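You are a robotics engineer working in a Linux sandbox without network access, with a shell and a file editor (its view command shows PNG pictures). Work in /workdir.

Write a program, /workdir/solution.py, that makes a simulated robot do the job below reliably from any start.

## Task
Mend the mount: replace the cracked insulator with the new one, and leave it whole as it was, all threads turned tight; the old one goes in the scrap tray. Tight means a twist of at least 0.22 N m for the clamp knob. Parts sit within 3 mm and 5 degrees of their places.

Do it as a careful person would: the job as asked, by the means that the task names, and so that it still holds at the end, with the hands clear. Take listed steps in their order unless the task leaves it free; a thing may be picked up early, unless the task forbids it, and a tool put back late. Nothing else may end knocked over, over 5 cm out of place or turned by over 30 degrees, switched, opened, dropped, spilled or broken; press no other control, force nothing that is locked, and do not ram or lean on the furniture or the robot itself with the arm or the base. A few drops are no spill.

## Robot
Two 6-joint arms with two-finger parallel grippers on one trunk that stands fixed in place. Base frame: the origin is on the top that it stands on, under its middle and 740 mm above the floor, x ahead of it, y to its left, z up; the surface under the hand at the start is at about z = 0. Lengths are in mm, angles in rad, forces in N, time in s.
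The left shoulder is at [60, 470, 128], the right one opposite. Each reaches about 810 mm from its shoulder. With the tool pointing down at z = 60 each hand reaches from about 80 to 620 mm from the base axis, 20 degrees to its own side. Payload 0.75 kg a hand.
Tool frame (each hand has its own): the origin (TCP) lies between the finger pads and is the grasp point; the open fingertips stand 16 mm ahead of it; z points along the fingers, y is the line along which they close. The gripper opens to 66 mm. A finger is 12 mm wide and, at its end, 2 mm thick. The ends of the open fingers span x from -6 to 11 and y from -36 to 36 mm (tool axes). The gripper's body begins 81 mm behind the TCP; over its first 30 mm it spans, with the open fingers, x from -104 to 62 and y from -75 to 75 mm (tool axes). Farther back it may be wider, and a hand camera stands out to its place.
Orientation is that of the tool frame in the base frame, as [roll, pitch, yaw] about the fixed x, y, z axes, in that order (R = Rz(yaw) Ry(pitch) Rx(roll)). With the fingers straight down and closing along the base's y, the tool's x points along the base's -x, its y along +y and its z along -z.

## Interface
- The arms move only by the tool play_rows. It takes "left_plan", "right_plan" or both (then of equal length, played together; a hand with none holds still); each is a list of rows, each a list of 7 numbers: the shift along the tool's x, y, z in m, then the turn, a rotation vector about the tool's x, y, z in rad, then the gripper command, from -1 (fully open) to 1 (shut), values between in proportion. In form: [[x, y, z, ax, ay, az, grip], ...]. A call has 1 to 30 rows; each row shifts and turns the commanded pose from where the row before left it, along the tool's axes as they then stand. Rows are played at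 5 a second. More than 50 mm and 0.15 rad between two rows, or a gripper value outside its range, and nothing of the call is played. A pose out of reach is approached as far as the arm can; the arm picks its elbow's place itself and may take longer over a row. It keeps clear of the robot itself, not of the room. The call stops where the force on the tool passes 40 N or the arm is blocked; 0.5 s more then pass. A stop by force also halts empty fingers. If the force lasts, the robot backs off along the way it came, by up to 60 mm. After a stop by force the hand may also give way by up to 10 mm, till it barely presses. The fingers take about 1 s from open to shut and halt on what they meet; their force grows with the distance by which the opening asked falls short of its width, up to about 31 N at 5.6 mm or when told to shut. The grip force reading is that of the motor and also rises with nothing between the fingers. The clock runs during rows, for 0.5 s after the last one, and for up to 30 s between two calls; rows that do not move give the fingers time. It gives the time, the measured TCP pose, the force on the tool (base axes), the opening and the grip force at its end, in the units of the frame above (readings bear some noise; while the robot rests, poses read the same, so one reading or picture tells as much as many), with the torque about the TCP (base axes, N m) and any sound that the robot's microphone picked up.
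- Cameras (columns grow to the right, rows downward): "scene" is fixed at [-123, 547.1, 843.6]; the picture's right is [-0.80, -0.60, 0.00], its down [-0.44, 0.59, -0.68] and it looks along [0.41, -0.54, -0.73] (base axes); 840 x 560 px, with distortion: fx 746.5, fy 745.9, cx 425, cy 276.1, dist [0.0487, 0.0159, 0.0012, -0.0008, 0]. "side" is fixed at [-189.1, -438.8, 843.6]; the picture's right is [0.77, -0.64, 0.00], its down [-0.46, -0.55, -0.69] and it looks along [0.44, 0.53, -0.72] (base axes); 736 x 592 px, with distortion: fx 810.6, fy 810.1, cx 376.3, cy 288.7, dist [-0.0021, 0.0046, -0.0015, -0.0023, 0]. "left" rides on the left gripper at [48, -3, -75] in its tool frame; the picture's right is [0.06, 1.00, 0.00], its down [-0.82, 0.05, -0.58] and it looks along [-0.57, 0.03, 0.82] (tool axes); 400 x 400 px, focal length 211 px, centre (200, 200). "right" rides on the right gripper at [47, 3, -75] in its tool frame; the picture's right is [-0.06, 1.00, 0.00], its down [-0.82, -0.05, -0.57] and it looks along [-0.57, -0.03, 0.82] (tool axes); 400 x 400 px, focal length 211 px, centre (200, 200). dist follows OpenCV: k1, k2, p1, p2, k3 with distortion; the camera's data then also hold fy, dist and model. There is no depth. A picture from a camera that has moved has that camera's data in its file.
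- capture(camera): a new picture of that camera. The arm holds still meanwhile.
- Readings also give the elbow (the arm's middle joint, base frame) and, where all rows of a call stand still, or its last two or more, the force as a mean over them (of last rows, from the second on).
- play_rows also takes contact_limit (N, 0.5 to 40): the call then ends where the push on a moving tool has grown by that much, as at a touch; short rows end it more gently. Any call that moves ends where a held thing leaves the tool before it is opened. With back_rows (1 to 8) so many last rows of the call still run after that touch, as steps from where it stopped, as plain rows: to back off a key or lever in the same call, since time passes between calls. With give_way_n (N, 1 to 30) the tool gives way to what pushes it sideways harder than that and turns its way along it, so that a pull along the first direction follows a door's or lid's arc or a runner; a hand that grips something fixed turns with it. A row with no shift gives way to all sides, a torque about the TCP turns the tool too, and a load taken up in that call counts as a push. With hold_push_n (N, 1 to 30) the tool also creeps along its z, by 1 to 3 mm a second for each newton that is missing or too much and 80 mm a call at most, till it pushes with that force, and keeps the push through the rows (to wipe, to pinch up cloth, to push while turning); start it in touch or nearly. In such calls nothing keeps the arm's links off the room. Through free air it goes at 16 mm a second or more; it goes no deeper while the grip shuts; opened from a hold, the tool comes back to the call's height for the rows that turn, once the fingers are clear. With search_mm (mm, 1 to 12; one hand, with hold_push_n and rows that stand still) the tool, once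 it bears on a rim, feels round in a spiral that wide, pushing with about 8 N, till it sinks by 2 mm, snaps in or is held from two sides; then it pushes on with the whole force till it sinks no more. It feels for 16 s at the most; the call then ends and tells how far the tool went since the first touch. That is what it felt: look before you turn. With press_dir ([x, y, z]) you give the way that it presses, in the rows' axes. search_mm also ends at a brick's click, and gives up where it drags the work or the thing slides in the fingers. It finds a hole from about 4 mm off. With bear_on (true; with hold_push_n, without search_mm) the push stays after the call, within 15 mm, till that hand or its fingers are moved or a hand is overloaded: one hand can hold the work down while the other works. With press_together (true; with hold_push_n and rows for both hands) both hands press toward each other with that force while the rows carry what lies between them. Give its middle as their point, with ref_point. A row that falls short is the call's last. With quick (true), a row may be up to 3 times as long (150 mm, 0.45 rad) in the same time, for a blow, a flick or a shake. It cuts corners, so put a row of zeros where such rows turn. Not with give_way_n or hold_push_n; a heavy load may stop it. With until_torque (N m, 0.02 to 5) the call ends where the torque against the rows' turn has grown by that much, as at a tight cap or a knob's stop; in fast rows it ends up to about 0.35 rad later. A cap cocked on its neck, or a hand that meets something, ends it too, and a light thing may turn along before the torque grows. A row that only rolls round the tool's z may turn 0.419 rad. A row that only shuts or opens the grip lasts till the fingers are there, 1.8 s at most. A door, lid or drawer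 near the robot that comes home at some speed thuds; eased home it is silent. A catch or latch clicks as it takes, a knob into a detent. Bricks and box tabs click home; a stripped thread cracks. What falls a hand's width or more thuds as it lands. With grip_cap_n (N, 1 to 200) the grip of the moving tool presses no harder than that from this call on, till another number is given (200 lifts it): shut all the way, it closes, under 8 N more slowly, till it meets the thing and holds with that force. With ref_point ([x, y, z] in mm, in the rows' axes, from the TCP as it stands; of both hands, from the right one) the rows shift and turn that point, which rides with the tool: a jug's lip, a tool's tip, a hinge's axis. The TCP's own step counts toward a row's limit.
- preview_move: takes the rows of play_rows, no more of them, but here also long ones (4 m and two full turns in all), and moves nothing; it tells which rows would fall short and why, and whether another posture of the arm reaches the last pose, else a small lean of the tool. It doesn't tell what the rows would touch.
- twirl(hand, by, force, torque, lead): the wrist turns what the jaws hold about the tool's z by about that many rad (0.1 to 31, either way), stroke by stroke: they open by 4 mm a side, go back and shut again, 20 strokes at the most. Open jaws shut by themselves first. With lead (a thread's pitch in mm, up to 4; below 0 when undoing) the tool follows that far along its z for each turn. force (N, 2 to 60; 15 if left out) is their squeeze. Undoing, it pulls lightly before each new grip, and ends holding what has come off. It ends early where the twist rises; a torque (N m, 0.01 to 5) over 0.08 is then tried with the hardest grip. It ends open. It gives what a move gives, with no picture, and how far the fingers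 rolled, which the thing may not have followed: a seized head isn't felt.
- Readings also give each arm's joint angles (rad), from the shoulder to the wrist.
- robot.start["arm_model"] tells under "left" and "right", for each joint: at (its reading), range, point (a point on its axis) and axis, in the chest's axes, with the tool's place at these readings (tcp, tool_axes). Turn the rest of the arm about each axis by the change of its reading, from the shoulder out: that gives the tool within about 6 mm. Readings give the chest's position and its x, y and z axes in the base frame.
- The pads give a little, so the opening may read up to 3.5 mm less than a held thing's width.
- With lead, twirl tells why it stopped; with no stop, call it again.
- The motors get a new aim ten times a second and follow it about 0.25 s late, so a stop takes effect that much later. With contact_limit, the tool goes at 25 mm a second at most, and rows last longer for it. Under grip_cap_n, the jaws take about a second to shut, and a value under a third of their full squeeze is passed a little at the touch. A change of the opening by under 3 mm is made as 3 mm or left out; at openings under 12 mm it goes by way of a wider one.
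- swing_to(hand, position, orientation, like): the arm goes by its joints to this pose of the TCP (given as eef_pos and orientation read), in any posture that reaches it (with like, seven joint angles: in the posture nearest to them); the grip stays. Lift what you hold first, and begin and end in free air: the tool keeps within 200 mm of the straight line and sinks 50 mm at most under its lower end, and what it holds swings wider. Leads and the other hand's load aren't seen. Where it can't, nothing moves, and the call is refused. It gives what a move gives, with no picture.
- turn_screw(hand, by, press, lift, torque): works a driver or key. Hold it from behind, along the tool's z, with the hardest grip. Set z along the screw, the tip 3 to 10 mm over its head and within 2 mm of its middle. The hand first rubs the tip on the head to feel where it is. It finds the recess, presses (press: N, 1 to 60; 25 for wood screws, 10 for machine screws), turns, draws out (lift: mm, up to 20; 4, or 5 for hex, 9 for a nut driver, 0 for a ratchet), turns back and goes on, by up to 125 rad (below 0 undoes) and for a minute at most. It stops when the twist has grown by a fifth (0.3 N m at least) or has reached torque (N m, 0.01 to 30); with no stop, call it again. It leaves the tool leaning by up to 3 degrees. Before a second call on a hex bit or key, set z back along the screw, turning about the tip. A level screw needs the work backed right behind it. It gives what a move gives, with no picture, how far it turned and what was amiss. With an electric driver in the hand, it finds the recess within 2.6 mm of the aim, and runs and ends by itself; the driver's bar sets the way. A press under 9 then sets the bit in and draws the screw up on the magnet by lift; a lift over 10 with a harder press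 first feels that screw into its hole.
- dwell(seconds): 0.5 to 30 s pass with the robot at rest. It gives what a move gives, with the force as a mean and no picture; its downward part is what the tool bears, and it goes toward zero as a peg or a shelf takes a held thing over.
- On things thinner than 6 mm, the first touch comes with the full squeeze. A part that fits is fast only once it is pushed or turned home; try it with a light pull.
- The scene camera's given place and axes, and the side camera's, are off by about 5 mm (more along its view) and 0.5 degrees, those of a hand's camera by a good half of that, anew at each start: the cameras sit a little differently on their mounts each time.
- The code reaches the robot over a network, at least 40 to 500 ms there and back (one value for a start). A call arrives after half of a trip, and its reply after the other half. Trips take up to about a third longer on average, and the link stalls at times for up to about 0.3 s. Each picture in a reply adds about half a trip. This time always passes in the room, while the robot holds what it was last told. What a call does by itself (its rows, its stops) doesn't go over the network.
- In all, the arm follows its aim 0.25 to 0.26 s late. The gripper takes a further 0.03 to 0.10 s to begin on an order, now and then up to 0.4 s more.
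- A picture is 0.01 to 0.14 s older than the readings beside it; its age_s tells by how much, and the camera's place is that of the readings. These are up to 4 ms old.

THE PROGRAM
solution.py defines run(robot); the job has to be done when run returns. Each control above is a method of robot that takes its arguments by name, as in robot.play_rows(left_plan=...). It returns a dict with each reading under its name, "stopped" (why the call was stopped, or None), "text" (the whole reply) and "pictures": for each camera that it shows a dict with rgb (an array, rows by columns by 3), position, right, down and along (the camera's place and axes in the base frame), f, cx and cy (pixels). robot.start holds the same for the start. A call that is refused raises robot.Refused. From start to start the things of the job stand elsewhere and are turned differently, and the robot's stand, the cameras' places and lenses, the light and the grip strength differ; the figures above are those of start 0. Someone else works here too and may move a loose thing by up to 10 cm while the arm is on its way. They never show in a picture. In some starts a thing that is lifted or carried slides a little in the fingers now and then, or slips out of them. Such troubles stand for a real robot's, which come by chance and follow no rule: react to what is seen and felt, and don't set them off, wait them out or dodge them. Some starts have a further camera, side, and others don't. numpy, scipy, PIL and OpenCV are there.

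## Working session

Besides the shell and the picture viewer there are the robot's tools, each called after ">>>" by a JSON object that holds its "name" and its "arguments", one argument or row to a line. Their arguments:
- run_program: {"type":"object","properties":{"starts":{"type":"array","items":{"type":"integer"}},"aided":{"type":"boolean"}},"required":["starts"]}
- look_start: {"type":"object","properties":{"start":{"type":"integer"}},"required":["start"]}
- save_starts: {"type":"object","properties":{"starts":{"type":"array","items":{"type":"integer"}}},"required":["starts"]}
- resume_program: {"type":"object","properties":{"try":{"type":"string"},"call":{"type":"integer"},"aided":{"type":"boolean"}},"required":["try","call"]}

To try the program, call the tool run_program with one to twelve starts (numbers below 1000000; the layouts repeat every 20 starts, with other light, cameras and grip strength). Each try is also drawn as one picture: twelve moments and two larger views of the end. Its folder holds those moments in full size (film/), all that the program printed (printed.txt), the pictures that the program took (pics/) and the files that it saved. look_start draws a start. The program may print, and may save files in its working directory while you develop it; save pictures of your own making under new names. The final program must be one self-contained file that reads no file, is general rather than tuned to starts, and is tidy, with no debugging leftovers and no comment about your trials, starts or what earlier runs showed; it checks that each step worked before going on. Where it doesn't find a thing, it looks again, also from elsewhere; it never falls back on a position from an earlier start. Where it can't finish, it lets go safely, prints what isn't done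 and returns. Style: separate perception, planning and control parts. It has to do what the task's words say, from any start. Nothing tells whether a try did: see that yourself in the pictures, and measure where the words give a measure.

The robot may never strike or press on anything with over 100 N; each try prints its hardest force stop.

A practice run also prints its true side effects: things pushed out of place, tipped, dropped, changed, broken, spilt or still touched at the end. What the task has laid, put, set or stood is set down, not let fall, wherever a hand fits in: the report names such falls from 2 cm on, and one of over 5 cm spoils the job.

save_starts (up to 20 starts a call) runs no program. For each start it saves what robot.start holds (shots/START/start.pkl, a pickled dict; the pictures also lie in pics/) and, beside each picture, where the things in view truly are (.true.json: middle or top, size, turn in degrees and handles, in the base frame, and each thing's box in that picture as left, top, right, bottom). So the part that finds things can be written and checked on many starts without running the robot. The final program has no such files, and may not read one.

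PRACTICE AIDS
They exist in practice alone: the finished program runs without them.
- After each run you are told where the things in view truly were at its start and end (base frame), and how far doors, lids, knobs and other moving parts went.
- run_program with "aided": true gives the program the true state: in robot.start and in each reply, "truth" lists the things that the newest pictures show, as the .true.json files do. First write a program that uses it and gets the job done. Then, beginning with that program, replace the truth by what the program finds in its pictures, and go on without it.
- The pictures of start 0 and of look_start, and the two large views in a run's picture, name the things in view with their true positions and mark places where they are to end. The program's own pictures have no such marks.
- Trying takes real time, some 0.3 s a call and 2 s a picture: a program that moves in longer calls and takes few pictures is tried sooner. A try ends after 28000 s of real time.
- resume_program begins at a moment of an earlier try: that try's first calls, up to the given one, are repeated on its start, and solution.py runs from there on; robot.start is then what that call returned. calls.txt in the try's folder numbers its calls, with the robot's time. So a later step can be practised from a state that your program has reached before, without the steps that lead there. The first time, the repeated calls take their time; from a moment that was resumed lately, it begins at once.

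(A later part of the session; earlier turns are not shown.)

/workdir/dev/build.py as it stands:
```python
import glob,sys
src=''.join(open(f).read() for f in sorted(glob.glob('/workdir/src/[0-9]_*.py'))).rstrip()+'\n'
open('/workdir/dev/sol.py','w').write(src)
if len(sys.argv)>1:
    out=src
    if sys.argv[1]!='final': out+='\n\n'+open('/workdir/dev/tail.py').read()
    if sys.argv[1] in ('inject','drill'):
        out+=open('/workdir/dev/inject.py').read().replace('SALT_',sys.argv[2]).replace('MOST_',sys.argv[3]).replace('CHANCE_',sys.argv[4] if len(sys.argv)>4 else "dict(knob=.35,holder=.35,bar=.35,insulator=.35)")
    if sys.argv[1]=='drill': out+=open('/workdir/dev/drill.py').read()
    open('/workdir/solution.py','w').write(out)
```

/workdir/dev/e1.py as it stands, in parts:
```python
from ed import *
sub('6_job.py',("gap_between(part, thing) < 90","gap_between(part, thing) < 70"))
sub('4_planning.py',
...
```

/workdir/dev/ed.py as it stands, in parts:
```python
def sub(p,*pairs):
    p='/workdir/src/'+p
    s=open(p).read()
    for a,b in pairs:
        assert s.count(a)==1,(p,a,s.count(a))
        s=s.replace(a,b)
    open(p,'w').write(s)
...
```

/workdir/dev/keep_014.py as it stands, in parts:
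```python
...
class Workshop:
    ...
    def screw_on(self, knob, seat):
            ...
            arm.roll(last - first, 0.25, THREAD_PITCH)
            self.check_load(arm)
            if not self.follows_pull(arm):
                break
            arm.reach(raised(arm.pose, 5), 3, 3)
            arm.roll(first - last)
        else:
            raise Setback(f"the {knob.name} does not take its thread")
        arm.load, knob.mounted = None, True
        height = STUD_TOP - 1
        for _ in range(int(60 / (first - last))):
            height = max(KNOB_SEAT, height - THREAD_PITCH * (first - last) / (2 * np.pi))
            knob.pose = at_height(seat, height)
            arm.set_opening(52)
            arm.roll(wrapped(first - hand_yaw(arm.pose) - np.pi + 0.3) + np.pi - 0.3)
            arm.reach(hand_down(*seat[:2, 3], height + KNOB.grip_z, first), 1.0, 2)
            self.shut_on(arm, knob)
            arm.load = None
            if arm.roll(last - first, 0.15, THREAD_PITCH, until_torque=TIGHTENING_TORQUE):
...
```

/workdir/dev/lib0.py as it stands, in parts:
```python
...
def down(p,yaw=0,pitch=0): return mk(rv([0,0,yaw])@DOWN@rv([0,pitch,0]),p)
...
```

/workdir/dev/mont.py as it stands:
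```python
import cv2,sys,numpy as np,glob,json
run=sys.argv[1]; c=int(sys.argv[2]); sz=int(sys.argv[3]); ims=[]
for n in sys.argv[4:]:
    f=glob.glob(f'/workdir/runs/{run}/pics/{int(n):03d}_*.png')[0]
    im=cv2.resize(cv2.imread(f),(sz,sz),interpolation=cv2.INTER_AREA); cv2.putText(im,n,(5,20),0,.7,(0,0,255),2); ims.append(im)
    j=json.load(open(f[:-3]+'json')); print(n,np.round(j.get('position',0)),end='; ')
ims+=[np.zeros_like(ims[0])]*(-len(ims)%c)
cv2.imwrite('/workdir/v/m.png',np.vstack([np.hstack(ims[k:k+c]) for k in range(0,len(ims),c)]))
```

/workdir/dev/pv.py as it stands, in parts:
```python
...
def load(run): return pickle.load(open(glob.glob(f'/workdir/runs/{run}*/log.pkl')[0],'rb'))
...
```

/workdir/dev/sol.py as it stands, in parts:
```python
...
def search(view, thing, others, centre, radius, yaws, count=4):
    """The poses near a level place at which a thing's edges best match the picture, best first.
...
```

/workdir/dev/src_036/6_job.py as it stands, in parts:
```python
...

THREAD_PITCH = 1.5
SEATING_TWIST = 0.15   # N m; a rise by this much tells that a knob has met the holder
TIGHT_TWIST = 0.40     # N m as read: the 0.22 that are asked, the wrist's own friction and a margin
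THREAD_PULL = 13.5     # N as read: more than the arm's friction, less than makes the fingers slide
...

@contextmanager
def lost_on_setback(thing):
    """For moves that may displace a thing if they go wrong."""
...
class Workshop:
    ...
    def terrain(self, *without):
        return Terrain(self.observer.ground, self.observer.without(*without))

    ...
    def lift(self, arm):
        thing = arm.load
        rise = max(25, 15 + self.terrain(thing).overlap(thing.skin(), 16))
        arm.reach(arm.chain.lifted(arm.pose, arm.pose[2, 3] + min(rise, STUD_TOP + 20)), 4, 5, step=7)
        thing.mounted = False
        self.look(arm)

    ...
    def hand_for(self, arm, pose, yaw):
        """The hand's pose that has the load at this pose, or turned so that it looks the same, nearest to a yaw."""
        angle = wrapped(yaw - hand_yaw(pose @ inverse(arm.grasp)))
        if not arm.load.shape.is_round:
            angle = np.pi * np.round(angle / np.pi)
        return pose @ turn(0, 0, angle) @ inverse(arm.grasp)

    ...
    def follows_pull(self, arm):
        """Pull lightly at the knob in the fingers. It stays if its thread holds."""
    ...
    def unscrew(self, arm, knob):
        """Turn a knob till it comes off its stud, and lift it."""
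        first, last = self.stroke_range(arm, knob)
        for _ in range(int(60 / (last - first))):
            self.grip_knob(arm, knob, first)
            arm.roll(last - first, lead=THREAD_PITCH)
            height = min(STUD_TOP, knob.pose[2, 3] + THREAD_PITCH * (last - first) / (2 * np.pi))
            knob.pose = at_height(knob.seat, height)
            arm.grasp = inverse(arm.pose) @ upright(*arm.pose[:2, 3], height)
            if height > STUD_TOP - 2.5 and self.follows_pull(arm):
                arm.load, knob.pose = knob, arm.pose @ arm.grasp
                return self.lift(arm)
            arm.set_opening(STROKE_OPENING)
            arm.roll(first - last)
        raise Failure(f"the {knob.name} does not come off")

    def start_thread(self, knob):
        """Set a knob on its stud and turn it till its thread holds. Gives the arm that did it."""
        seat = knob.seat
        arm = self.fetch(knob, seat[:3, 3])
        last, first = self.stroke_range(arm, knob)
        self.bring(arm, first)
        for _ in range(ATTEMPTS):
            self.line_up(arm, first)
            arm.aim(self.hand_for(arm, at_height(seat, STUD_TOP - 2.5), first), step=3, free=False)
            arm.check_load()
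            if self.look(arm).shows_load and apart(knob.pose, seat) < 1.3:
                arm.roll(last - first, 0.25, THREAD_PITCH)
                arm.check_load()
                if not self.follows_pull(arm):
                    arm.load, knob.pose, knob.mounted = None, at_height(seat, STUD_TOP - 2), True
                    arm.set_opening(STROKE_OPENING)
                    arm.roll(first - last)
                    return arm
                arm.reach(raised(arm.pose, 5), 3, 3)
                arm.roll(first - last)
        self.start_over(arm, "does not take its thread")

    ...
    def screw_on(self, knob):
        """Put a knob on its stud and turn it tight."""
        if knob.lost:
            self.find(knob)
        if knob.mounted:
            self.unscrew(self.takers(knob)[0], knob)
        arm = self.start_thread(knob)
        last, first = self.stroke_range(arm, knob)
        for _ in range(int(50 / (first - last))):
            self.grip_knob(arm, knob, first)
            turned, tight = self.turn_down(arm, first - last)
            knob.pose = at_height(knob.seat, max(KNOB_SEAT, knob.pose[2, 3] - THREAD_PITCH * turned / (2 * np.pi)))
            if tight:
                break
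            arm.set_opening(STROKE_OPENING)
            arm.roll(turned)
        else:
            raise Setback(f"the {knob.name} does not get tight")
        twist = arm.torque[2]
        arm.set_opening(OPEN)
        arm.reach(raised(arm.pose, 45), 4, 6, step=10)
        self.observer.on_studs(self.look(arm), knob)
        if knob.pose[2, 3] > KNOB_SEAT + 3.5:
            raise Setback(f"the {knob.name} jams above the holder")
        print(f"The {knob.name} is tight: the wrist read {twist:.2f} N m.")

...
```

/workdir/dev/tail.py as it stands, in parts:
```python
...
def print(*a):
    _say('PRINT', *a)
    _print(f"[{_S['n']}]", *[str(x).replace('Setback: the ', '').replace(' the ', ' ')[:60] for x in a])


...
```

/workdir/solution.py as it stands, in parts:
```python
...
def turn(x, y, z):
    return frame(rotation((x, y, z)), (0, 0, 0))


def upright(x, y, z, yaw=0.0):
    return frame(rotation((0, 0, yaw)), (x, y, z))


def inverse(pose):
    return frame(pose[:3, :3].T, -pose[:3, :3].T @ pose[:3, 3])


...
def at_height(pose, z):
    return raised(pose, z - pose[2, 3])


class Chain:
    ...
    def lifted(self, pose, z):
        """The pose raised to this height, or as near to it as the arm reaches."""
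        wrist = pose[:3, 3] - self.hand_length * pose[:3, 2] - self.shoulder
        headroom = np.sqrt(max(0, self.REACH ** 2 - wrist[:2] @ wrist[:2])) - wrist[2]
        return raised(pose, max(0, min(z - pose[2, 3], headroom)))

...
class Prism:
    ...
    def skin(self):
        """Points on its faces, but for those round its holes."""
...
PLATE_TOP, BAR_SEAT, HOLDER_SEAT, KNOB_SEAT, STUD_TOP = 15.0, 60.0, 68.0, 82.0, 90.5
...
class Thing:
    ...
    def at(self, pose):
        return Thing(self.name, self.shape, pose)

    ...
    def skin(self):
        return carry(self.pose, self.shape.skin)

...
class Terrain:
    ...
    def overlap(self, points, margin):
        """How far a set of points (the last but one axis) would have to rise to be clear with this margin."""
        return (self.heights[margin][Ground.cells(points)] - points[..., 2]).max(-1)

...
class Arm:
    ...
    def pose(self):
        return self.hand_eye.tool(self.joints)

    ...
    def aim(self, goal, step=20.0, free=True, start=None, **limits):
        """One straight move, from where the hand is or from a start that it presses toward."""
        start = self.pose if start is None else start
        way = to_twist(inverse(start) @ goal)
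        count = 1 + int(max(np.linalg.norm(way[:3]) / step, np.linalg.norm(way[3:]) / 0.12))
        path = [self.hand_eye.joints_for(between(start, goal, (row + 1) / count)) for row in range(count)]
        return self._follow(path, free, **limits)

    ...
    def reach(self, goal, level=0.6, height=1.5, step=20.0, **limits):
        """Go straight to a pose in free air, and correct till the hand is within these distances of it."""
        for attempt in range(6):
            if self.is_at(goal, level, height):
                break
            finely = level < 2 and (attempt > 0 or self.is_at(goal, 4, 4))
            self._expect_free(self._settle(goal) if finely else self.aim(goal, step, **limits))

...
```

>>> {"name": "run_program", "arguments": {
  "starts": [80,81,82,83,84,85,86,87,88,89]
}}

```text
start 80: the program ran to its end; ended at 1038 s after 448 calls; force stops 0; side effects: none; picture: runs/036_start80/film.png
truly, at the start (base frame, mm): insulator middle [173.0, 208.0, 23.0], turned -57.0 degrees; insulator middle [230.0, -5.0, 38.0], turned -90.0 degrees; copper feed bar middle [230.0, 50.0, 64.0], turned -90.0 degrees; electrode holder middle [230.0, 50.0, 79.0], turned -90.0 degrees; clamp knob middle [230.0, 105.0, 94.0], turned -90.0 degrees; clamp knob middle [230.0, -5.0, 94.0], turned -90.0 degrees; cracked insulator middle [230.0, 105.0, 38.0], turned -90.0 degrees; scrap tray top [339.0, -162.0, 4.0], turned -119.0 degrees; scrap tray middle [339.0, -162.0, 18.0], turned -119.0 degrees; leaflet middle [454.0, 168.0, 133.0], turned -90.0 degrees
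truly, at the end (base frame, mm): insulator middle [230.0, 106.0, 38.0], turned -73.0 degrees; insulator middle [230.0, -5.0, 38.0], turned -90.0 degrees; copper feed bar middle [230.0, 50.0, 64.0], turned -90.0 degrees; electrode holder middle [230.0, 51.0, 79.0], turned -90.0 degrees; clamp knob middle [230.0, 105.0, 94.0], turned 23.0 degrees; clamp knob middle [230.0, -5.0, 94.0], turned -122.0 degrees; cracked insulator middle [338.0, -162.0, 27.0], turned 59.0 degrees; scrap tray top [339.0, -161.0, 4.0], turned -119.0 degrees; leaflet middle [454.0, 168.0, 133.0], turned -90.0 degrees; scrap tray middle [339.0, -161.0, 18.0], turned -119.0 degrees
The right knob is tight: the wrist read 0.44 N m.
The left knob is tight: the wrist read 0.40 N m.
The mount is mended, and the cracked insulator is in the scrap tray.

start 81: the program ran to its end; ended at 882 s after 445 calls; force stops 0; side effects: none; picture: runs/036_start81/film.png
truly, at the start (base frame, mm): insulator middle [352.0, 257.0, 23.0], turned -142.0 degrees; insulator middle [280.0, 45.0, 38.0], turned -90.0 degrees; copper feed bar middle [280.0, 100.0, 64.0], turned -90.0 degrees; electrode holder middle [280.0, 100.0, 79.0], turned -90.0 degrees; clamp knob middle [280.0, 155.0, 94.0], turned -90.0 degrees; clamp knob middle [280.0, 45.0, 94.0], turned -90.0 degrees; cracked insulator middle [280.0, 155.0, 38.0], turned -90.0 degrees; scrap tray top [133.0, -198.0, 4.0], turned -83.0 degrees; scrap tray middle [133.0, -198.0, 18.0], turned -83.0 degrees; leaflet middle [582.0, 2.0, 133.0], turned -103.0 degrees
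truly, at the end (base frame, mm): insulator middle [280.0, 155.0, 38.0], turned -136.0 degrees; insulator middle [280.0, 45.0, 38.0], turned -90.0 degrees; copper feed bar middle [280.0, 99.0, 64.0], turned -90.0 degrees; electrode holder middle [280.0, 99.0, 79.0], turned -90.0 degrees; clamp knob middle [280.0, 155.0, 94.0], turned 2.0 degrees; clamp knob middle [280.0, 45.0, 94.0], turned -25.0 degrees; cracked insulator middle [134.0, -200.0, 27.0], turned 30.0 degrees; scrap tray top [134.0, -197.0, 4.0], turned -83.0 degrees; scrap tray middle [134.0, -197.0, 18.0], turned -83.0 degrees
Setback: the new insulator is not where it was.
The right knob is tight: the wrist read 0.44 N m.
The left knob is tight: the wrist read 0.40 N m.
The mount is mended, and the cracked insulator is in the scrap tray.

start 82: the program ran to its end; ended at 994 s after 496 calls; force stops 0; side effects: none; picture: runs/036_start82/film.png
truly, at the start (base frame, mm): insulator middle [258.0, 328.0, 23.0], turned 98.0 degrees; insulator middle [280.0, 45.0, 38.0], turned -90.0 degrees; copper feed bar middle [280.0, 100.0, 64.0], turned -90.0 degrees; electrode holder middle [280.0, 100.0, 79.0], turned -90.0 degrees; clamp knob middle [280.0, 155.0, 94.0], turned -90.0 degrees; clamp knob middle [280.0, 45.0, 94.0], turned -90.0 degrees; cracked insulator middle [280.0, 155.0, 38.0], turned -90.0 degrees; scrap tray top [304.0, -197.0, 4.0], turned -81.0 degrees; scrap tray middle [304.0, -197.0, 18.0], turned -81.0 degrees
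truly, at the end (base frame, mm): insulator middle [280.0, 155.0, 38.0], turned 98.0 degrees; insulator middle [280.0, 45.0, 38.0], turned -90.0 degrees; copper feed bar middle [280.0, 100.0, 64.0], turned -90.0 degrees; electrode holder middle [280.0, 100.0, 79.0], turned -90.0 degrees; clamp knob middle [280.0, 155.0, 94.0], turned 151.0 degrees; clamp knob middle [280.0, 45.0, 94.0], turned 86.0 degrees; cracked insulator middle [305.0, -199.0, 27.0], turned -144.0 degrees; scrap tray top [304.0, -197.0, 4.0], turned -81.0 degrees; scrap tray middle [304.0, -197.0, 18.0], turned -81.0 degrees
Setback: the cracked insulator slipped out of the fingers.
Setback: the right knob jams above the holder.
The right knob is tight: the wrist read 0.43 N m.
The left knob is tight: the wrist read 0.42 N m.
The mount is mended, and the cracked insulator is in the scrap tray.

start 83: the program ran to its end; ended at 1082 s after 459 calls; force stops 0; side effects: none; picture: runs/036_start83/film.png
truly, at the start (base frame, mm): insulator middle [136.0, 242.0, 23.0], turned -79.0 degrees; insulator middle [230.0, 95.0, 38.0], turned -90.0 degrees; copper feed bar middle [230.0, 150.0, 64.0], turned -90.0 degrees; electrode holder middle [230.0, 150.0, 79.0], turned -90.0 degrees; clamp knob middle [230.0, 205.0, 94.0], turned -90.0 degrees; clamp knob middle [230.0, 95.0, 94.0], turned -90.0 degrees; cracked insulator middle [230.0, 205.0, 38.0], turned -90.0 degrees; scrap tray top [113.0, -168.0, 4.0], turned -124.0 degrees
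truly, at the end (base frame, mm): insulator middle [230.0, 205.0, 38.0], turned -121.0 degrees; insulator middle [230.0, 95.0, 38.0], turned -90.0 degrees; copper feed bar middle [230.0, 149.0, 64.0], turned -90.0 degrees; electrode holder middle [230.0, 149.0, 79.0], turned -90.0 degrees; clamp knob middle [230.0, 205.0, 94.0], turned 1.0 degrees; clamp knob middle [230.0, 95.0, 94.0], turned 12.0 degrees; cracked insulator middle [113.0, -168.0, 27.0], turned 30.0 degrees; scrap tray top [114.0, -166.0, 4.0], turned -124.0 degrees; scrap tray middle [114.0, -166.0, 18.0], turned -124.0 degrees
Setback: the new insulator is not where it was.
The right knob is tight: the wrist read 0.48 N m.
The left knob is tight: the wrist read 0.43 N m.
The mount is mended, and the cracked insulator is in the scrap tray.

start 84: the program ran to its end; ended at 830 s after 408 calls; force stops 0; side effects: none; picture: runs/036_start84/film.png
truly, at the start (base frame, mm): insulator middle [339.0, 143.0, 23.0], turned 161.0 degrees; insulator middle [230.0, 95.0, 38.0], turned -90.0 degrees; copper feed bar middle [230.0, 150.0, 64.0], turned -90.0 degrees; electrode holder middle [230.0, 150.0, 79.0], turned -90.0 degrees; clamp knob middle [230.0, 205.0, 94.0], turned -90.0 degrees; clamp knob middle [230.0, 95.0, 94.0], turned -90.0 degrees; cracked insulator middle [230.0, 205.0, 38.0], turned -90.0 degrees; scrap tray top [251.0, -195.0, 4.0], turned -59.0 degrees; scrap tray middle [251.0, -195.0, 18.0], turned -59.0 degrees; leaflet middle [536.0, 87.0, 133.0], turned -97.0 degrees
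truly, at the end (base frame, mm): insulator middle [230.0, 205.0, 38.0], turned -108.0 degrees; insulator middle [230.0, 95.0, 38.0], turned -90.0 degrees; copper feed bar middle [230.0, 150.0, 64.0], turned -90.0 degrees; electrode holder middle [230.0, 151.0, 79.0], turned -90.0 degrees; clamp knob middle [230.0, 205.0, 94.0], turned 159.0 degrees; clamp knob middle [230.0, 95.0, 94.0], turned 8.0 degrees; cracked insulator middle [249.0, -196.0, 27.0], turned 31.0 degrees; scrap tray top [252.0, -195.0, 4.0], turned -59.0 degrees; scrap tray middle [252.0, -195.0, 18.0], turned -59.0 degrees
The right knob is tight: the wrist read 0.48 N m.
The left knob is tight: the wrist read 0.47 N m.
The mount is mended, and the cracked insulator is in the scrap tray.

start 85: the program ran to its end; ended at 889 s after 438 calls; force stops 0; side effects: none; picture: runs/036_start85/film.png
truly, at the start (base frame, mm): insulator middle [90.0, 129.0, 23.0], turned -96.0 degrees; insulator middle [230.0, 95.0, 38.0], turned -90.0 degrees; copper feed bar middle [230.0, 150.0, 64.0], turned -90.0 degrees; electrode holder middle [230.0, 150.0, 79.0], turned -90.0 degrees; clamp knob middle [230.0, 205.0, 94.0], turned -90.0 degrees; clamp knob middle [230.0, 95.0, 94.0], turned -90.0 degrees; cracked insulator middle [230.0, 205.0, 38.0], turned -90.0 degrees; scrap tray top [204.0, -194.0, 4.0], turned -59.0 degrees; leaflet middle [451.0, 176.0, 133.0], turned -71.0 degrees; scrap tray middle [204.0, -194.0, 18.0], turned -59.0 degrees
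truly, at the end (base frame, mm): insulator middle [230.0, 205.0, 38.0], turned 161.0 degrees; insulator middle [230.0, 95.0, 38.0], turned -90.0 degrees; copper feed bar middle [230.0, 151.0, 64.0], turned -90.0 degrees; electrode holder middle [230.0, 151.0, 79.0], turned -90.0 degrees; clamp knob middle [230.0, 205.0, 94.0], turned 12.0 degrees; clamp knob middle [230.0, 95.0, 94.0], turned 6.0 degrees; cracked insulator middle [205.0, -193.0, 27.0], turned -56.0 degrees; scrap tray top [204.0, -193.0, 4.0], turned -59.0 degrees; scrap tray middle [204.0, -193.0, 18.0], turned -59.0 degrees; leaflet middle [451.0, 176.0, 133.0], turned -71.0 degrees
The right knob is tight: the wrist read 0.52 N m.
The left knob is tight: the wrist read 0.43 N m.
The mount is mended, and the cracked insulator is in the scrap tray.

start 86: the program ran to its end; ended at 1174 s after 497 calls; force stops 0; side effects: none; picture: runs/036_start86/film.png
truly, at the start (base frame, mm): insulator middle [250.0, 192.0, 23.0], turned -78.0 degrees; insulator middle [280.0, -55.0, 38.0], turned -90.0 degrees; copper feed bar middle [280.0, 0.0, 64.0], turned -90.0 degrees; electrode holder middle [280.0, 0.0, 79.0], turned -90.0 degrees; clamp knob middle [280.0, 55.0, 94.0], turned -90.0 degrees; clamp knob middle [280.0, -55.0, 94.0], turned -90.0 degrees; cracked insulator middle [280.0, 55.0, 38.0], turned -90.0 degrees; scrap tray top [332.0, -228.0, 4.0], turned -128.0 degrees; scrap tray middle [332.0, -228.0, 18.0], turned -128.0 degrees; leaflet middle [582.0, -28.0, 133.0], turned -99.0 degrees
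truly, at the end (base frame, mm): insulator middle [280.0, 54.0, 38.0], turned -93.0 degrees; insulator middle [280.0, -55.0, 38.0], turned -90.0 degrees; copper feed bar middle [280.0, -1.0, 64.0], turned -90.0 degrees; electrode holder middle [280.0, -1.0, 79.0], turned -90.0 degrees; clamp knob middle [280.0, 55.0, 94.0], turned 123.0 degrees; clamp knob middle [280.0, -55.0, 94.0], turned -5.0 degrees; cracked insulator middle [334.0, -226.0, 27.0], turned 30.0 degrees; scrap tray top [336.0, -225.0, 4.0], turned -128.0 degrees; scrap tray middle [336.0, -225.0, 18.0], turned -128.0 degrees
The right knob is tight: the wrist read 0.40 N m.
The left knob is tight: the wrist read 0.43 N m.
The mount is mended, and the cracked insulator is in the scrap tray.

start 87: the program ran to its end; ended at 1017 s after 475 calls; force stops 0; side effects: none; picture: runs/036_start87/film.png
truly, at the start (base frame, mm): insulator middle [154.0, 145.0, 23.0], turned -41.0 degrees; insulator middle [230.0, -5.0, 38.0], turned -90.0 degrees; copper feed bar middle [230.0, 50.0, 64.0], turned -90.0 degrees; electrode holder middle [230.0, 50.0, 79.0], turned -90.0 degrees; clamp knob middle [230.0, 105.0, 94.0], turned -90.0 degrees; clamp knob middle [230.0, -5.0, 94.0], turned -90.0 degrees; cracked insulator middle [230.0, 105.0, 38.0], turned -90.0 degrees; scrap tray top [129.0, -157.0, 4.0], turned -68.0 degrees; leaflet middle [542.0, -23.0, 133.0], turned -88.0 degrees; scrap tray middle [129.0, -157.0, 18.0], turned -68.0 degrees
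truly, at the end (base frame, mm): insulator middle [231.0, 105.0, 38.0], turned -85.0 degrees; insulator middle [230.0, -5.0, 38.0], turned -90.0 degrees; copper feed bar middle [231.0, 50.0, 64.0], turned -90.0 degrees; electrode holder middle [231.0, 51.0, 79.0], turned -90.0 degrees; clamp knob middle [230.0, 105.0, 94.0], turned 146.0 degrees; clamp knob middle [230.0, -5.0, 94.0], turned -32.0 degrees; cracked insulator middle [130.0, -158.0, 27.0], turned 76.0 degrees; scrap tray top [129.0, -157.0, 4.0], turned -68.0 degrees; scrap tray middle [129.0, -157.0, 18.0], turned -68.0 degrees
Setback: the feed bar is not where it was.
Setback: the feed bar leaves the fingers less room than it seemed.
Setback: the feed bar had to be got free.
The right knob is tight: the wrist read 0.40 N m.
The left knob is tight: the wrist read 0.49 N m.
The mount is mended, and the cracked insulator is in the scrap tray.

start 88: the program ran to its end; ended at 969 s after 483 calls; force stops 0; side effects: none; picture: runs/036_start88/film.png
truly, at the start (base frame, mm): insulator middle [119.0, 227.0, 23.0], turned 108.0 degrees; insulator middle [230.0, -5.0, 38.0], turned -90.0 degrees; copper feed bar middle [230.0, 50.0, 64.0], turned -90.0 degrees; electrode holder middle [230.0, 50.0, 79.0], turned -90.0 degrees; clamp knob middle [230.0, 105.0, 94.0], turned -90.0 degrees; clamp knob middle [230.0, -5.0, 94.0], turned -90.0 degrees; cracked insulator middle [230.0, 105.0, 38.0], turned -90.0 degrees; scrap tray top [98.0, -186.0, 4.0], turned -111.0 degrees; leaflet middle [503.0, 126.0, 133.0], turned -91.0 degrees; scrap tray middle [98.0, -186.0, 18.0], turned -111.0 degrees
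truly, at the end (base frame, mm): insulator middle [230.0, 105.0, 38.0], turned 79.0 degrees; insulator middle [230.0, -5.0, 38.0], turned -90.0 degrees; copper feed bar middle [231.0, 50.0, 64.0], turned -90.0 degrees; electrode holder middle [229.0, 51.0, 79.0], turned -90.0 degrees; clamp knob middle [230.0, 105.0, 94.0], turned -2.0 degrees; clamp knob middle [230.0, -5.0, 94.0], turned -35.0 degrees; cracked insulator middle [97.0, -187.0, 27.0], turned 60.0 degrees; scrap tray top [98.0, -186.0, 4.0], turned -111.0 degrees; scrap tray middle [98.0, -186.0, 18.0], turned -111.0 degrees
The right knob is tight: the wrist read 0.43 N m.
The left knob is tight: the wrist read 0.40 N m.
The mount is mended, and the cracked insulator is in the scrap tray.

start 89: the program ran to its end; ended at 950 s after 469 calls; force stops 0; side effects: none; picture: runs/036_start89/film.png
truly, at the start (base frame, mm): insulator middle [313.0, 165.0, 23.0], turned 49.0 degrees; insulator middle [280.0, -55.0, 38.0], turned -90.0 degrees; copper feed bar middle [280.0, 0.0, 64.0], turned -90.0 degrees; electrode holder middle [280.0, 0.0, 79.0], turned -90.0 degrees; clamp knob middle [280.0, 55.0, 94.0], turned -90.0 degrees; clamp knob middle [280.0, -55.0, 94.0], turned -90.0 degrees; cracked insulator middle [280.0, 55.0, 38.0], turned -90.0 degrees; scrap tray top [215.0, -196.0, 4.0], turned -105.0 degrees; leaflet middle [481.0, 77.0, 133.0], turned -87.0 degrees; scrap tray middle [215.0, -196.0, 18.0], turned -105.0 degrees
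truly, at the end (base frame, mm): insulator middle [280.0, 55.0, 38.0], turned 65.0 degrees; insulator middle [280.0, -55.0, 38.0], turned -90.0 degrees; copper feed bar middle [280.0, -1.0, 64.0], turned -90.0 degrees; electrode holder middle [280.0, 0.0, 79.0], turned -90.0 degrees; clamp knob middle [280.0, 55.0, 94.0], turned 0.0 degrees; clamp knob middle [280.0, -55.0, 94.0], turned -157.0 degrees; cracked insulator middle [213.0, -197.0, 27.0], turned 93.0 degrees; scrap tray top [215.0, -196.0, 4.0], turned -105.0 degrees; scrap tray middle [215.0, -196.0, 18.0], turned -105.0 degrees
The right knob is tight: the wrist read 0.47 N m.
The left knob is tight: the wrist read 0.40 N m.
The mount is mended, and the cracked insulator is in the scrap tray.
```

```bash
cd /workdir; cat > dev/tl.py <<'EOF'
import glob,json,numpy as np,sys
run,a,b=sys.argv[1],int(sys.argv[2]),int(sys.argv[3])
calls=[l.split() for l in open(f'/workdir/runs/{run}/calls.txt')]
pics=sorted(glob.glob(f'/workdir/runs/{run}/pics/*.png'),key=lambda f:int(f.split('/')[-1].split('_')[0]))
pics=[p for p in pics if not p.split('/')[-1].startswith('000')]
caps=[c for c in calls if c[3]=='capture']
m={c[0]:p for c,p in zip(caps[::-1],pics[::-1])}
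last=0; out=[]
for c in calls:
    t=float(c[1])
    if a<=int(c[0])<=b:
        if c[0] in m:
            j=json.load(open(m[c[0]][:-3]+'json')); out.append(f"\n{c[0]} PIC {m[c[0]].split('/')[-1][:3]} {np.round(j['position'])} ")
        else: out.append(f"{t-last:.1f} ")
    last=t
print(''.join(out))
EOF
python dev/tl.py 036_start82 305 435
```

```text
1.5 
306 PIC 345 [282.  -8. 188.] 1.9 
308 PIC 347 [280.  -7. 181.] 5.1 1.2 0.9 1.4 3.4 2.4 2.4 2.5 1.3 6.8 1.7 1.4 3.4 2.4 2.4 1.4 6.6 1.9 1.4 3.4 2.4 1.4 7.4 1.8 1.4 3.4 1.0 1.3 6.6 1.8 1.4 3.4 1.4 6.2 1.2 1.4 1.8 
346 PIC 388 [309.  76. 224.] 1.1 1.5 3.3 
350 PIC 392 [315.  15. 213.] 1.7 1.4 3.5 1.4 3.5 1.4 3.3 1.2 1.0 1.6 3.4 2.4 1.3 3.5 1.3 0.9 1.5 3.4 1.4 3.4 1.1 1.0 1.8 3.4 2.4 1.4 3.4 1.2 1.0 1.4 3.4 2.4 1.4 3.4 1.2 1.6 
387 PIC 431 [279.  -8. 219.] 1.2 
389 PIC 433 [281. -10. 212.] 1.5 2.4 
392 PIC 436 [280.  -9. 190.] 1.7 
394 PIC 438 [280.  -9. 184.] 5.1 1.2 1.0 1.5 3.4 2.5 1.4 8.1 1.8 1.5 3.4 2.4 1.5 6.5 1.8 1.4 3.4 1.4 6.6 1.8 1.4 3.4 1.0 2.4 1.4 7.0 1.8 1.4 3.4 1.4 6.5 1.2 1.2 1.2 1.4 1.8 
431 PIC 477 [310.  73. 220.] 2.5 1.2 
434 PIC 480 [414. 194. 142.] 1.7 
```

```bash
cd /workdir; python dev/mont.py 036_start82 4 340 388 392 477 347
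```

```text
388 [309.  76. 224.]; 392 [315.  15. 213.]; 477 [310.  73. 220.]; 347 [280.  -7. 181.]; 
```

View /workdir/v/m.png

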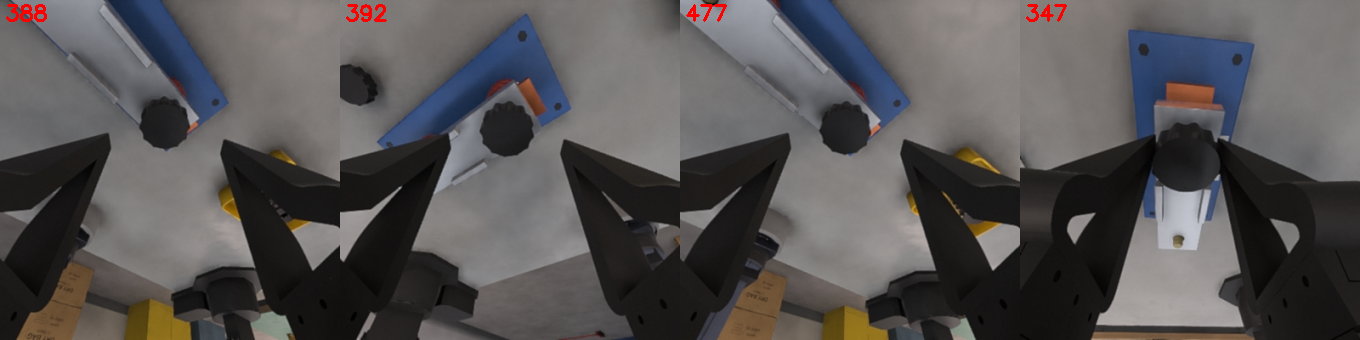

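```bash
cd /workdir; grep -h -B1 "PRINT The .* knob is tight" runs/0{23,24,27,33}_*/trace.txt | grep on_studs | awk '{printf "%s/%s/%s ", $3=="True"||$4=="True"?"":"F", $(NF-18), $(NF-14)}' | head -c 300; echo; grep -h -B1 "PRINT The .* knob is tight" runs/0{23,24,27,33}_*/trace.txt | grep on_studs | head -2; grep -h -B1 "PRINT The .* knob is tight" runs/0{23,24,27,33}_*/trace.txt | grep on_studs | python -c "
import sys,re,numpy as np
v=[];
for l in sys.stdin:
    m=re.search(r'on_studs (\w+) knob (\S+) d (\S+) (\S+) (\S+)',l); v.append((m[1][0],round(float(m[5])+4.25,1)))
print(sorted(v))"
```

```text
/-0.1/-1.1 /-0.1/108.9 /-0.0/-47.8 /-0.1/62.2 /-0.0/40.0 /-0.1/150.0 /-0.1/-2.8 /0.0/107.2 /-0.1/-5.4 /-0.1/104.6 /-0.0/-3.5 /-0.0/106.5 /0.0/-55.3 /-0.1/54.7 /0.1/-7.8 /-0.0/102.2 /-0.2/2.5 /-0.0/112.5 /0.1/55.5 /-0.1/165.5 /-0.2/38.7 /-0.2/148.7 /-0.2/98.0 /-0.1/208.0 /-0.0/91.9 /-0.1/201.9 /-0.1/
[539]   on_studs True knob 0.91/50 d 0.4 1.0 -2.8 | -0.1 0.0 -0.0 (234.1 -1.1 83.4 yaw 0 lean 0.0)  TRUE 234.1 -1.1 foot 82.0 tilt 0 yaw -21.0
[606]   on_studs True knob 0.88/51 d 0.5 1.1 -2.5 | -0.1 -0.0 0.0 (233.3 108.9 83.7 yaw 0 lean 0.0)  TRUE 233.3 108.9 foot 82.0 tilt 0 yaw -18.0
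[('T', -0.2), ('T', 0.2), ('T', 0.2), ('T', 0.6), ('T', 0.8), ('T', 0.8), ('T', 0.9), ('T', 0.9), ('T', 1.0), ('T', 1.1), ('T', 1.2), ('T', 1.4), ('T', 1.4), ('T', 1.4), ('T', 1.5), ('T', 1.5), ('T', 1.6), ('T', 1.8), ('T', 1.8), ('T', 1.8), ('T', 1.8), ('T', 1.9), ('T', 1.9), ('T', 1.9), ('T', 1.9), ('T', 2.0), ('T', 2.0), ('T', 2.0), ('T', 2.1), ('T', 2.1), ('T', 2.1), ('T', 2.2), ('T', 2.4), ('T', 2.4), ('T', 2.4), ('T', 2.4), ('T', 2.4), ('T', 2.5), ('T', 2.5), ('T', 2.5), ('T', 2.5), ('T', 2.5), ('T', 2.5), ('T', 2.5), ('T', 2.5), ('T', 2.6), ('T', 2.6), ('T', 2.8), ('T', 2.8), ('T', 2.8), ('T', 2.9), ('T', 2.9), ('T', 2.9), ('T', 3.0), ('T', 3.0), ('T', 3.0), ('T', 3.0), ('T', 3.1), ('T', 3.2), ('T', 3.2), ('T', 3.4), ('T', 3.5)]
```

```bash
cd /workdir/dev; cat > t21.py <<'EOF'
import glob,re,pickle,numpy as np
res=[]
for f in sorted(glob.glob('/workdir/runs/033_*/trace.txt')+glob.glob('/workdir/runs/024_*/trace.txt')):
    d=pickle.load(open(f.replace('trace.txt','log.pkl'),'rb')); log={e['n']:e for e in d['log']}
    def j(n,side):
        while side+'_joint angles' not in log[n]['r']: n-=1
        return log[n]['r'][side+'_joint angles'][-1]
    tot=0
    for l in open(f):
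        if 'start_thread' in l: tot=0
        m=re.match(r'\[ *(\d+)\] {1,3}roll (-\S+)',l)
        if m:
            n=int(m[1]); side='left' if 'left_plan' in log[n]['kw'] else 'right'
            k=n-1
            while log[k]['kw'].get('until_torque') and log[n]['kw'].get('until_torque'): k-=1
            tot+=abs(j(n,side)-j(k,side))
        if 'knob is tight' in l: res.append(round(6.5-1.5*tot/2/np.pi,1))
print(sorted(res))
EOF
python t21.py
```

```text
[0.1, 0.3, 0.3, 0.3, 0.4, 0.4, 0.4, 0.4, 0.4, 0.4, 0.4, 0.4, 0.4, 0.4, 0.4, 0.4, 0.4, 0.4, 0.4, 0.4, 0.4, 0.4, 0.4, 0.4, 0.4, 0.4, 0.4, 0.4, 0.4, 0.4, 0.4, 0.4, 0.4, 0.4, 0.5, 0.5]
```

```bash
cd /workdir/dev; python - <<'EOF'
from ed import *
sub('6_job.py',
("THREAD_PITCH = 1.5\n","THREAD_PITCH = 1.5\nTHREAD_START = 89.0    # the height of a knob's foot at which its thread takes\n"),
('''@contextmanager
def lost_on_setback''','''def screwed(knob, angle):
    """The pose of a knob on its stud after an anticlockwise turn by this angle."""
    height = knob.pose[2, 3] + THREAD_PITCH * angle / (2 * np.pi)
    return at_height(knob.seat, np.clip(height, KNOB_SEAT, STUD_TOP))


@contextmanager
def lost_on_setback'''),
("""            height = min(STUD_TOP, knob.pose[2, 3] + THREAD_PITCH * (last - first) / (2 * np.pi))
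            knob.pose = at_height(knob.seat, height)
            arm.grasp = inverse(arm.pose) @ upright(*arm.pose[:2, 3], height)
            if height > STUD_TOP - 2.5 and self.follows_pull(arm):
""","""            knob.pose = screwed(knob, last - first)
            arm.grasp = inverse(arm.pose) @ upright(*arm.pose[:2, 3], knob.pose[2, 3])
            if knob.pose[2, 3] > THREAD_START - 1 and self.follows_pull(arm):
"""),
("""            arm.aim(self.hand_for(arm, at_height(seat, STUD_TOP - 2.5), first), step=3, free=False)
""","""            arm.aim(self.hand_for(arm, at_height(seat, THREAD_START - 1), first), step=3, free=False)
"""),
("""                    arm.load, knob.pose, knob.mounted = None, at_height(seat, STUD_TOP - 2), True
""","""                    arm.load, knob.mounted = None, True
                    knob.pose = screwed(knob.at(at_height(seat, THREAD_START)), last - first, seat)
""".replace("knob.pose = screwed(knob.at(at_height(seat, THREAD_START)), last - first, seat)","knob.pose = at_height(seat, THREAD_START)\n                    knob.pose = screwed(knob, last - first)")),
("""            knob.pose = at_height(knob.seat, max(KNOB_SEAT, knob.pose[2, 3] - THREAD_PITCH * turned / (2 * np.pi)))
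""","""            knob.pose = screwed(knob, -turned)
"""),
('''        """Put a knob on its stud and turn it tight."""
''','''        """Put a knob on its stud and turn it tight. The turns that it took and a picture tell whether it is down."""
'''),
("""        twist = arm.torque[2]
""","""        twist, went_down = arm.torque[2], knob.pose[2, 3] < KNOB_SEAT + 1
"""),
("""        if knob.pose[2, 3] > KNOB_SEAT + 3.5:
""","""        if not went_down or knob.pose[2, 3] > KNOB_SEAT + 5.5:
"""))
# a plainer form: a function of the height alone
sub('6_job.py',
('''def screwed(knob, angle):
    """The pose of a knob on its stud after an anticlockwise turn by this angle."""
    height = knob.pose[2, 3] + THREAD_PITCH * angle / (2 * np.pi)
    return at_height(knob.seat, np.clip(height, KNOB_SEAT, STUD_TOP))
''','''def screwed(pose, angle):
    """Where a knob at this pose on its stud gets to by an anticlockwise turn."""
    return at_height(pose, np.clip(pose[2, 3] + THREAD_PITCH * angle / (2 * np.pi), KNOB_SEAT, STUD_TOP))
'''),
("screwed(knob, last - first)\n            arm.grasp","screwed(knob.pose, last - first)\n            arm.grasp"),
("knob.pose = at_height(seat, THREAD_START)\n                    knob.pose = screwed(knob, last - first)","knob.pose = screwed(at_height(seat, THREAD_START), last - first)"),
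("screwed(knob, -turned)","screwed(knob.pose, -turned)"))
EOF
python build.py final; python unused.py; cd ..; python -c "import solution"; awk 'length>120' solution.py; sed -n '/def unscrew/,/def take_off/p' solution.py
```

```text
unused run 2326
local outline eye
    def unscrew(self, arm, knob):
        """Turn a knob till it comes off its stud, and lift it."""
        first, last = self.stroke_range(arm, knob)
        for _ in range(int(60 / (last - first))):
            self.grip_knob(arm, knob, first)
            arm.roll(last - first, lead=THREAD_PITCH)
            knob.pose = screwed(knob.pose, last - first)
            arm.grasp = inverse(arm.pose) @ upright(*arm.pose[:2, 3], knob.pose[2, 3])
            if knob.pose[2, 3] > THREAD_START - 1 and self.follows_pull(arm):
                arm.load, knob.pose = knob, arm.pose @ arm.grasp
                return self.lift(arm)
            arm.set_opening(STROKE_OPENING)
            arm.roll(first - last)
        raise Failure(f"the {knob.name} does not come off")

    def start_thread(self, knob):
        """Set a knob on its stud and turn it till its thread holds. Gives the arm that did it."""
        seat = knob.seat
        arm = self.fetch(knob, seat[:3, 3])
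        last, first = self.stroke_range(arm, knob)
        self.bring(arm, first)
        for _ in range(ATTEMPTS):
            self.line_up(arm, first)
            arm.aim(self.hand_for(arm, at_height(seat, THREAD_START - 1), first), step=3, free=False)
            arm.check_load()
            if self.look(arm).shows_load and apart(knob.pose, seat) < 1.3:
                arm.roll(last - first, 0.25, THREAD_PITCH)
                arm.check_load()
                if not self.follows_pull(arm):
                    arm.load, knob.mounted = None, True
                    knob.pose = screwed(at_height(seat, THREAD_START), last - first)
                    arm.set_opening(STROKE_OPENING)
                    arm.roll(first - last)
                    return arm
                arm.reach(raised(arm.pose, 5), 3, 3)
                arm.roll(first - last)
        self.start_over(arm, "does not take its thread")

    def turn_down(self, arm, angle):
        """One clockwise stroke with the knob in the fingers. Gives how far it went, and whether the knob is tight."""
        start = arm.joints[5]
        if arm.roll(-angle, 0.15, THREAD_PITCH, until_torque=SEATING_TWIST):
            for _ in range(int(angle / 0.06)):
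                if abs(arm.joints[5] - start) >= angle or arm.torque[2] >= TIGHT_TWIST:
                    break
                arm.roll(-0.06, rest=2)
        return abs(arm.joints[5] - start), arm.torque[2] >= TIGHT_TWIST

    def screw_on(self, knob):
        """Put a knob on its stud and turn it tight. The turns that it took and a picture tell whether it is down."""
        if knob.lost:
            self.find(knob)
        if knob.mounted:
            self.unscrew(self.takers(knob)[0], knob)
        arm = self.start_thread(knob)
        last, first = self.stroke_range(arm, knob)
        for _ in range(int(50 / (first - last))):
            self.grip_knob(arm, knob, first)
            turned, tight = self.turn_down(arm, first - last)
            knob.pose = screwed(knob.pose, -turned)
            if tight:
                break
            arm.set_opening(STROKE_OPENING)
            arm.roll(turned)
        else:
            raise Setback(f"the {knob.name} does not get tight")
        twist, went_down = arm.torque[2], knob.pose[2, 3] < KNOB_SEAT + 1
        arm.set_opening(OPEN)
        arm.reach(raised(arm.pose, 45), 4, 6, step=10)
        self.observer.on_studs(self.look(arm), knob)
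        if not went_down or knob.pose[2, 3] > KNOB_SEAT + 5.5:
            raise Setback(f"the {knob.name} jams above the holder")
        print(f"The {knob.name} is tight: the wrist read {twist:.2f} N m.")

    def take_off(self, thing):
```

```bash
cd /workdir/dev; python - <<'EOF'
from ed import *
sub('6_job.py',
("""        thing = arm.load
        rise = max(25, 15 + self.terrain(thing).overlap(thing.skin(), 16))
        arm.reach(arm.chain.lifted(arm.pose, arm.pose[2, 3] + min(rise, STUD_TOP + 20)), 4, 5, step=7)
        thing.mounted = False
""","""        thing = arm.load
        thing.mounted = False
        rise = max(25, 15 + self.terrain(thing).overlap(thing.skin(), 16))
        arm.reach(arm.chain.lifted(arm.pose, arm.pose[2, 3] + min(rise, STUD_TOP + 20)), 4, 5, step=7)
"""))
EOF
cp -r ../src src_037; python build.py final; python unused.py; cd ..; python -c "import solution"; md5sum solution.py; grep -n "mounted" solution.py | cut -c1-150
```

```text
unused run 2326
local outline eye
6a43c1aa687a88d3bd9310fd82ff4bc4  solution.py
428:        self.mounted = False     # it is on the studs
932:        return [thing for thing in self.without() if thing.shape.grip_z and not thing.mounted]
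1046:        part.mounted, part.lost = True, False
1132:        thing.pose, thing.lost, thing.mounted = pose, False, False
1154:            part.mounted = True
1258:             for angle in same_looking_turns(shape) for along in ([0] if thing.mounted else shape.holds)]
1261:        if not thing.mounted:
1775:        if thing.mounted:
1904:        if thing.mounted:
1939:        top = max(thing.top(), STUD_TOP * thing.mounted)
1953:        if thing.mounted and not thing.shape.is_round:
1963:        for arm in [] if in_the_way or thing.mounted else arms:
1972:        if propped and not thing.mounted:
1988:        thing.mounted = False
2072:                if not thing.mounted:
2123:        if thing.mounted:
2150:        if part.mounted and not any(self.observer.on_studs(view, part) for view in views):
2209:                    arm.load, knob.mounted = None, True
2232:        if knob.mounted:
2258:        if thing.mounted and not self.bearer(thing):
```

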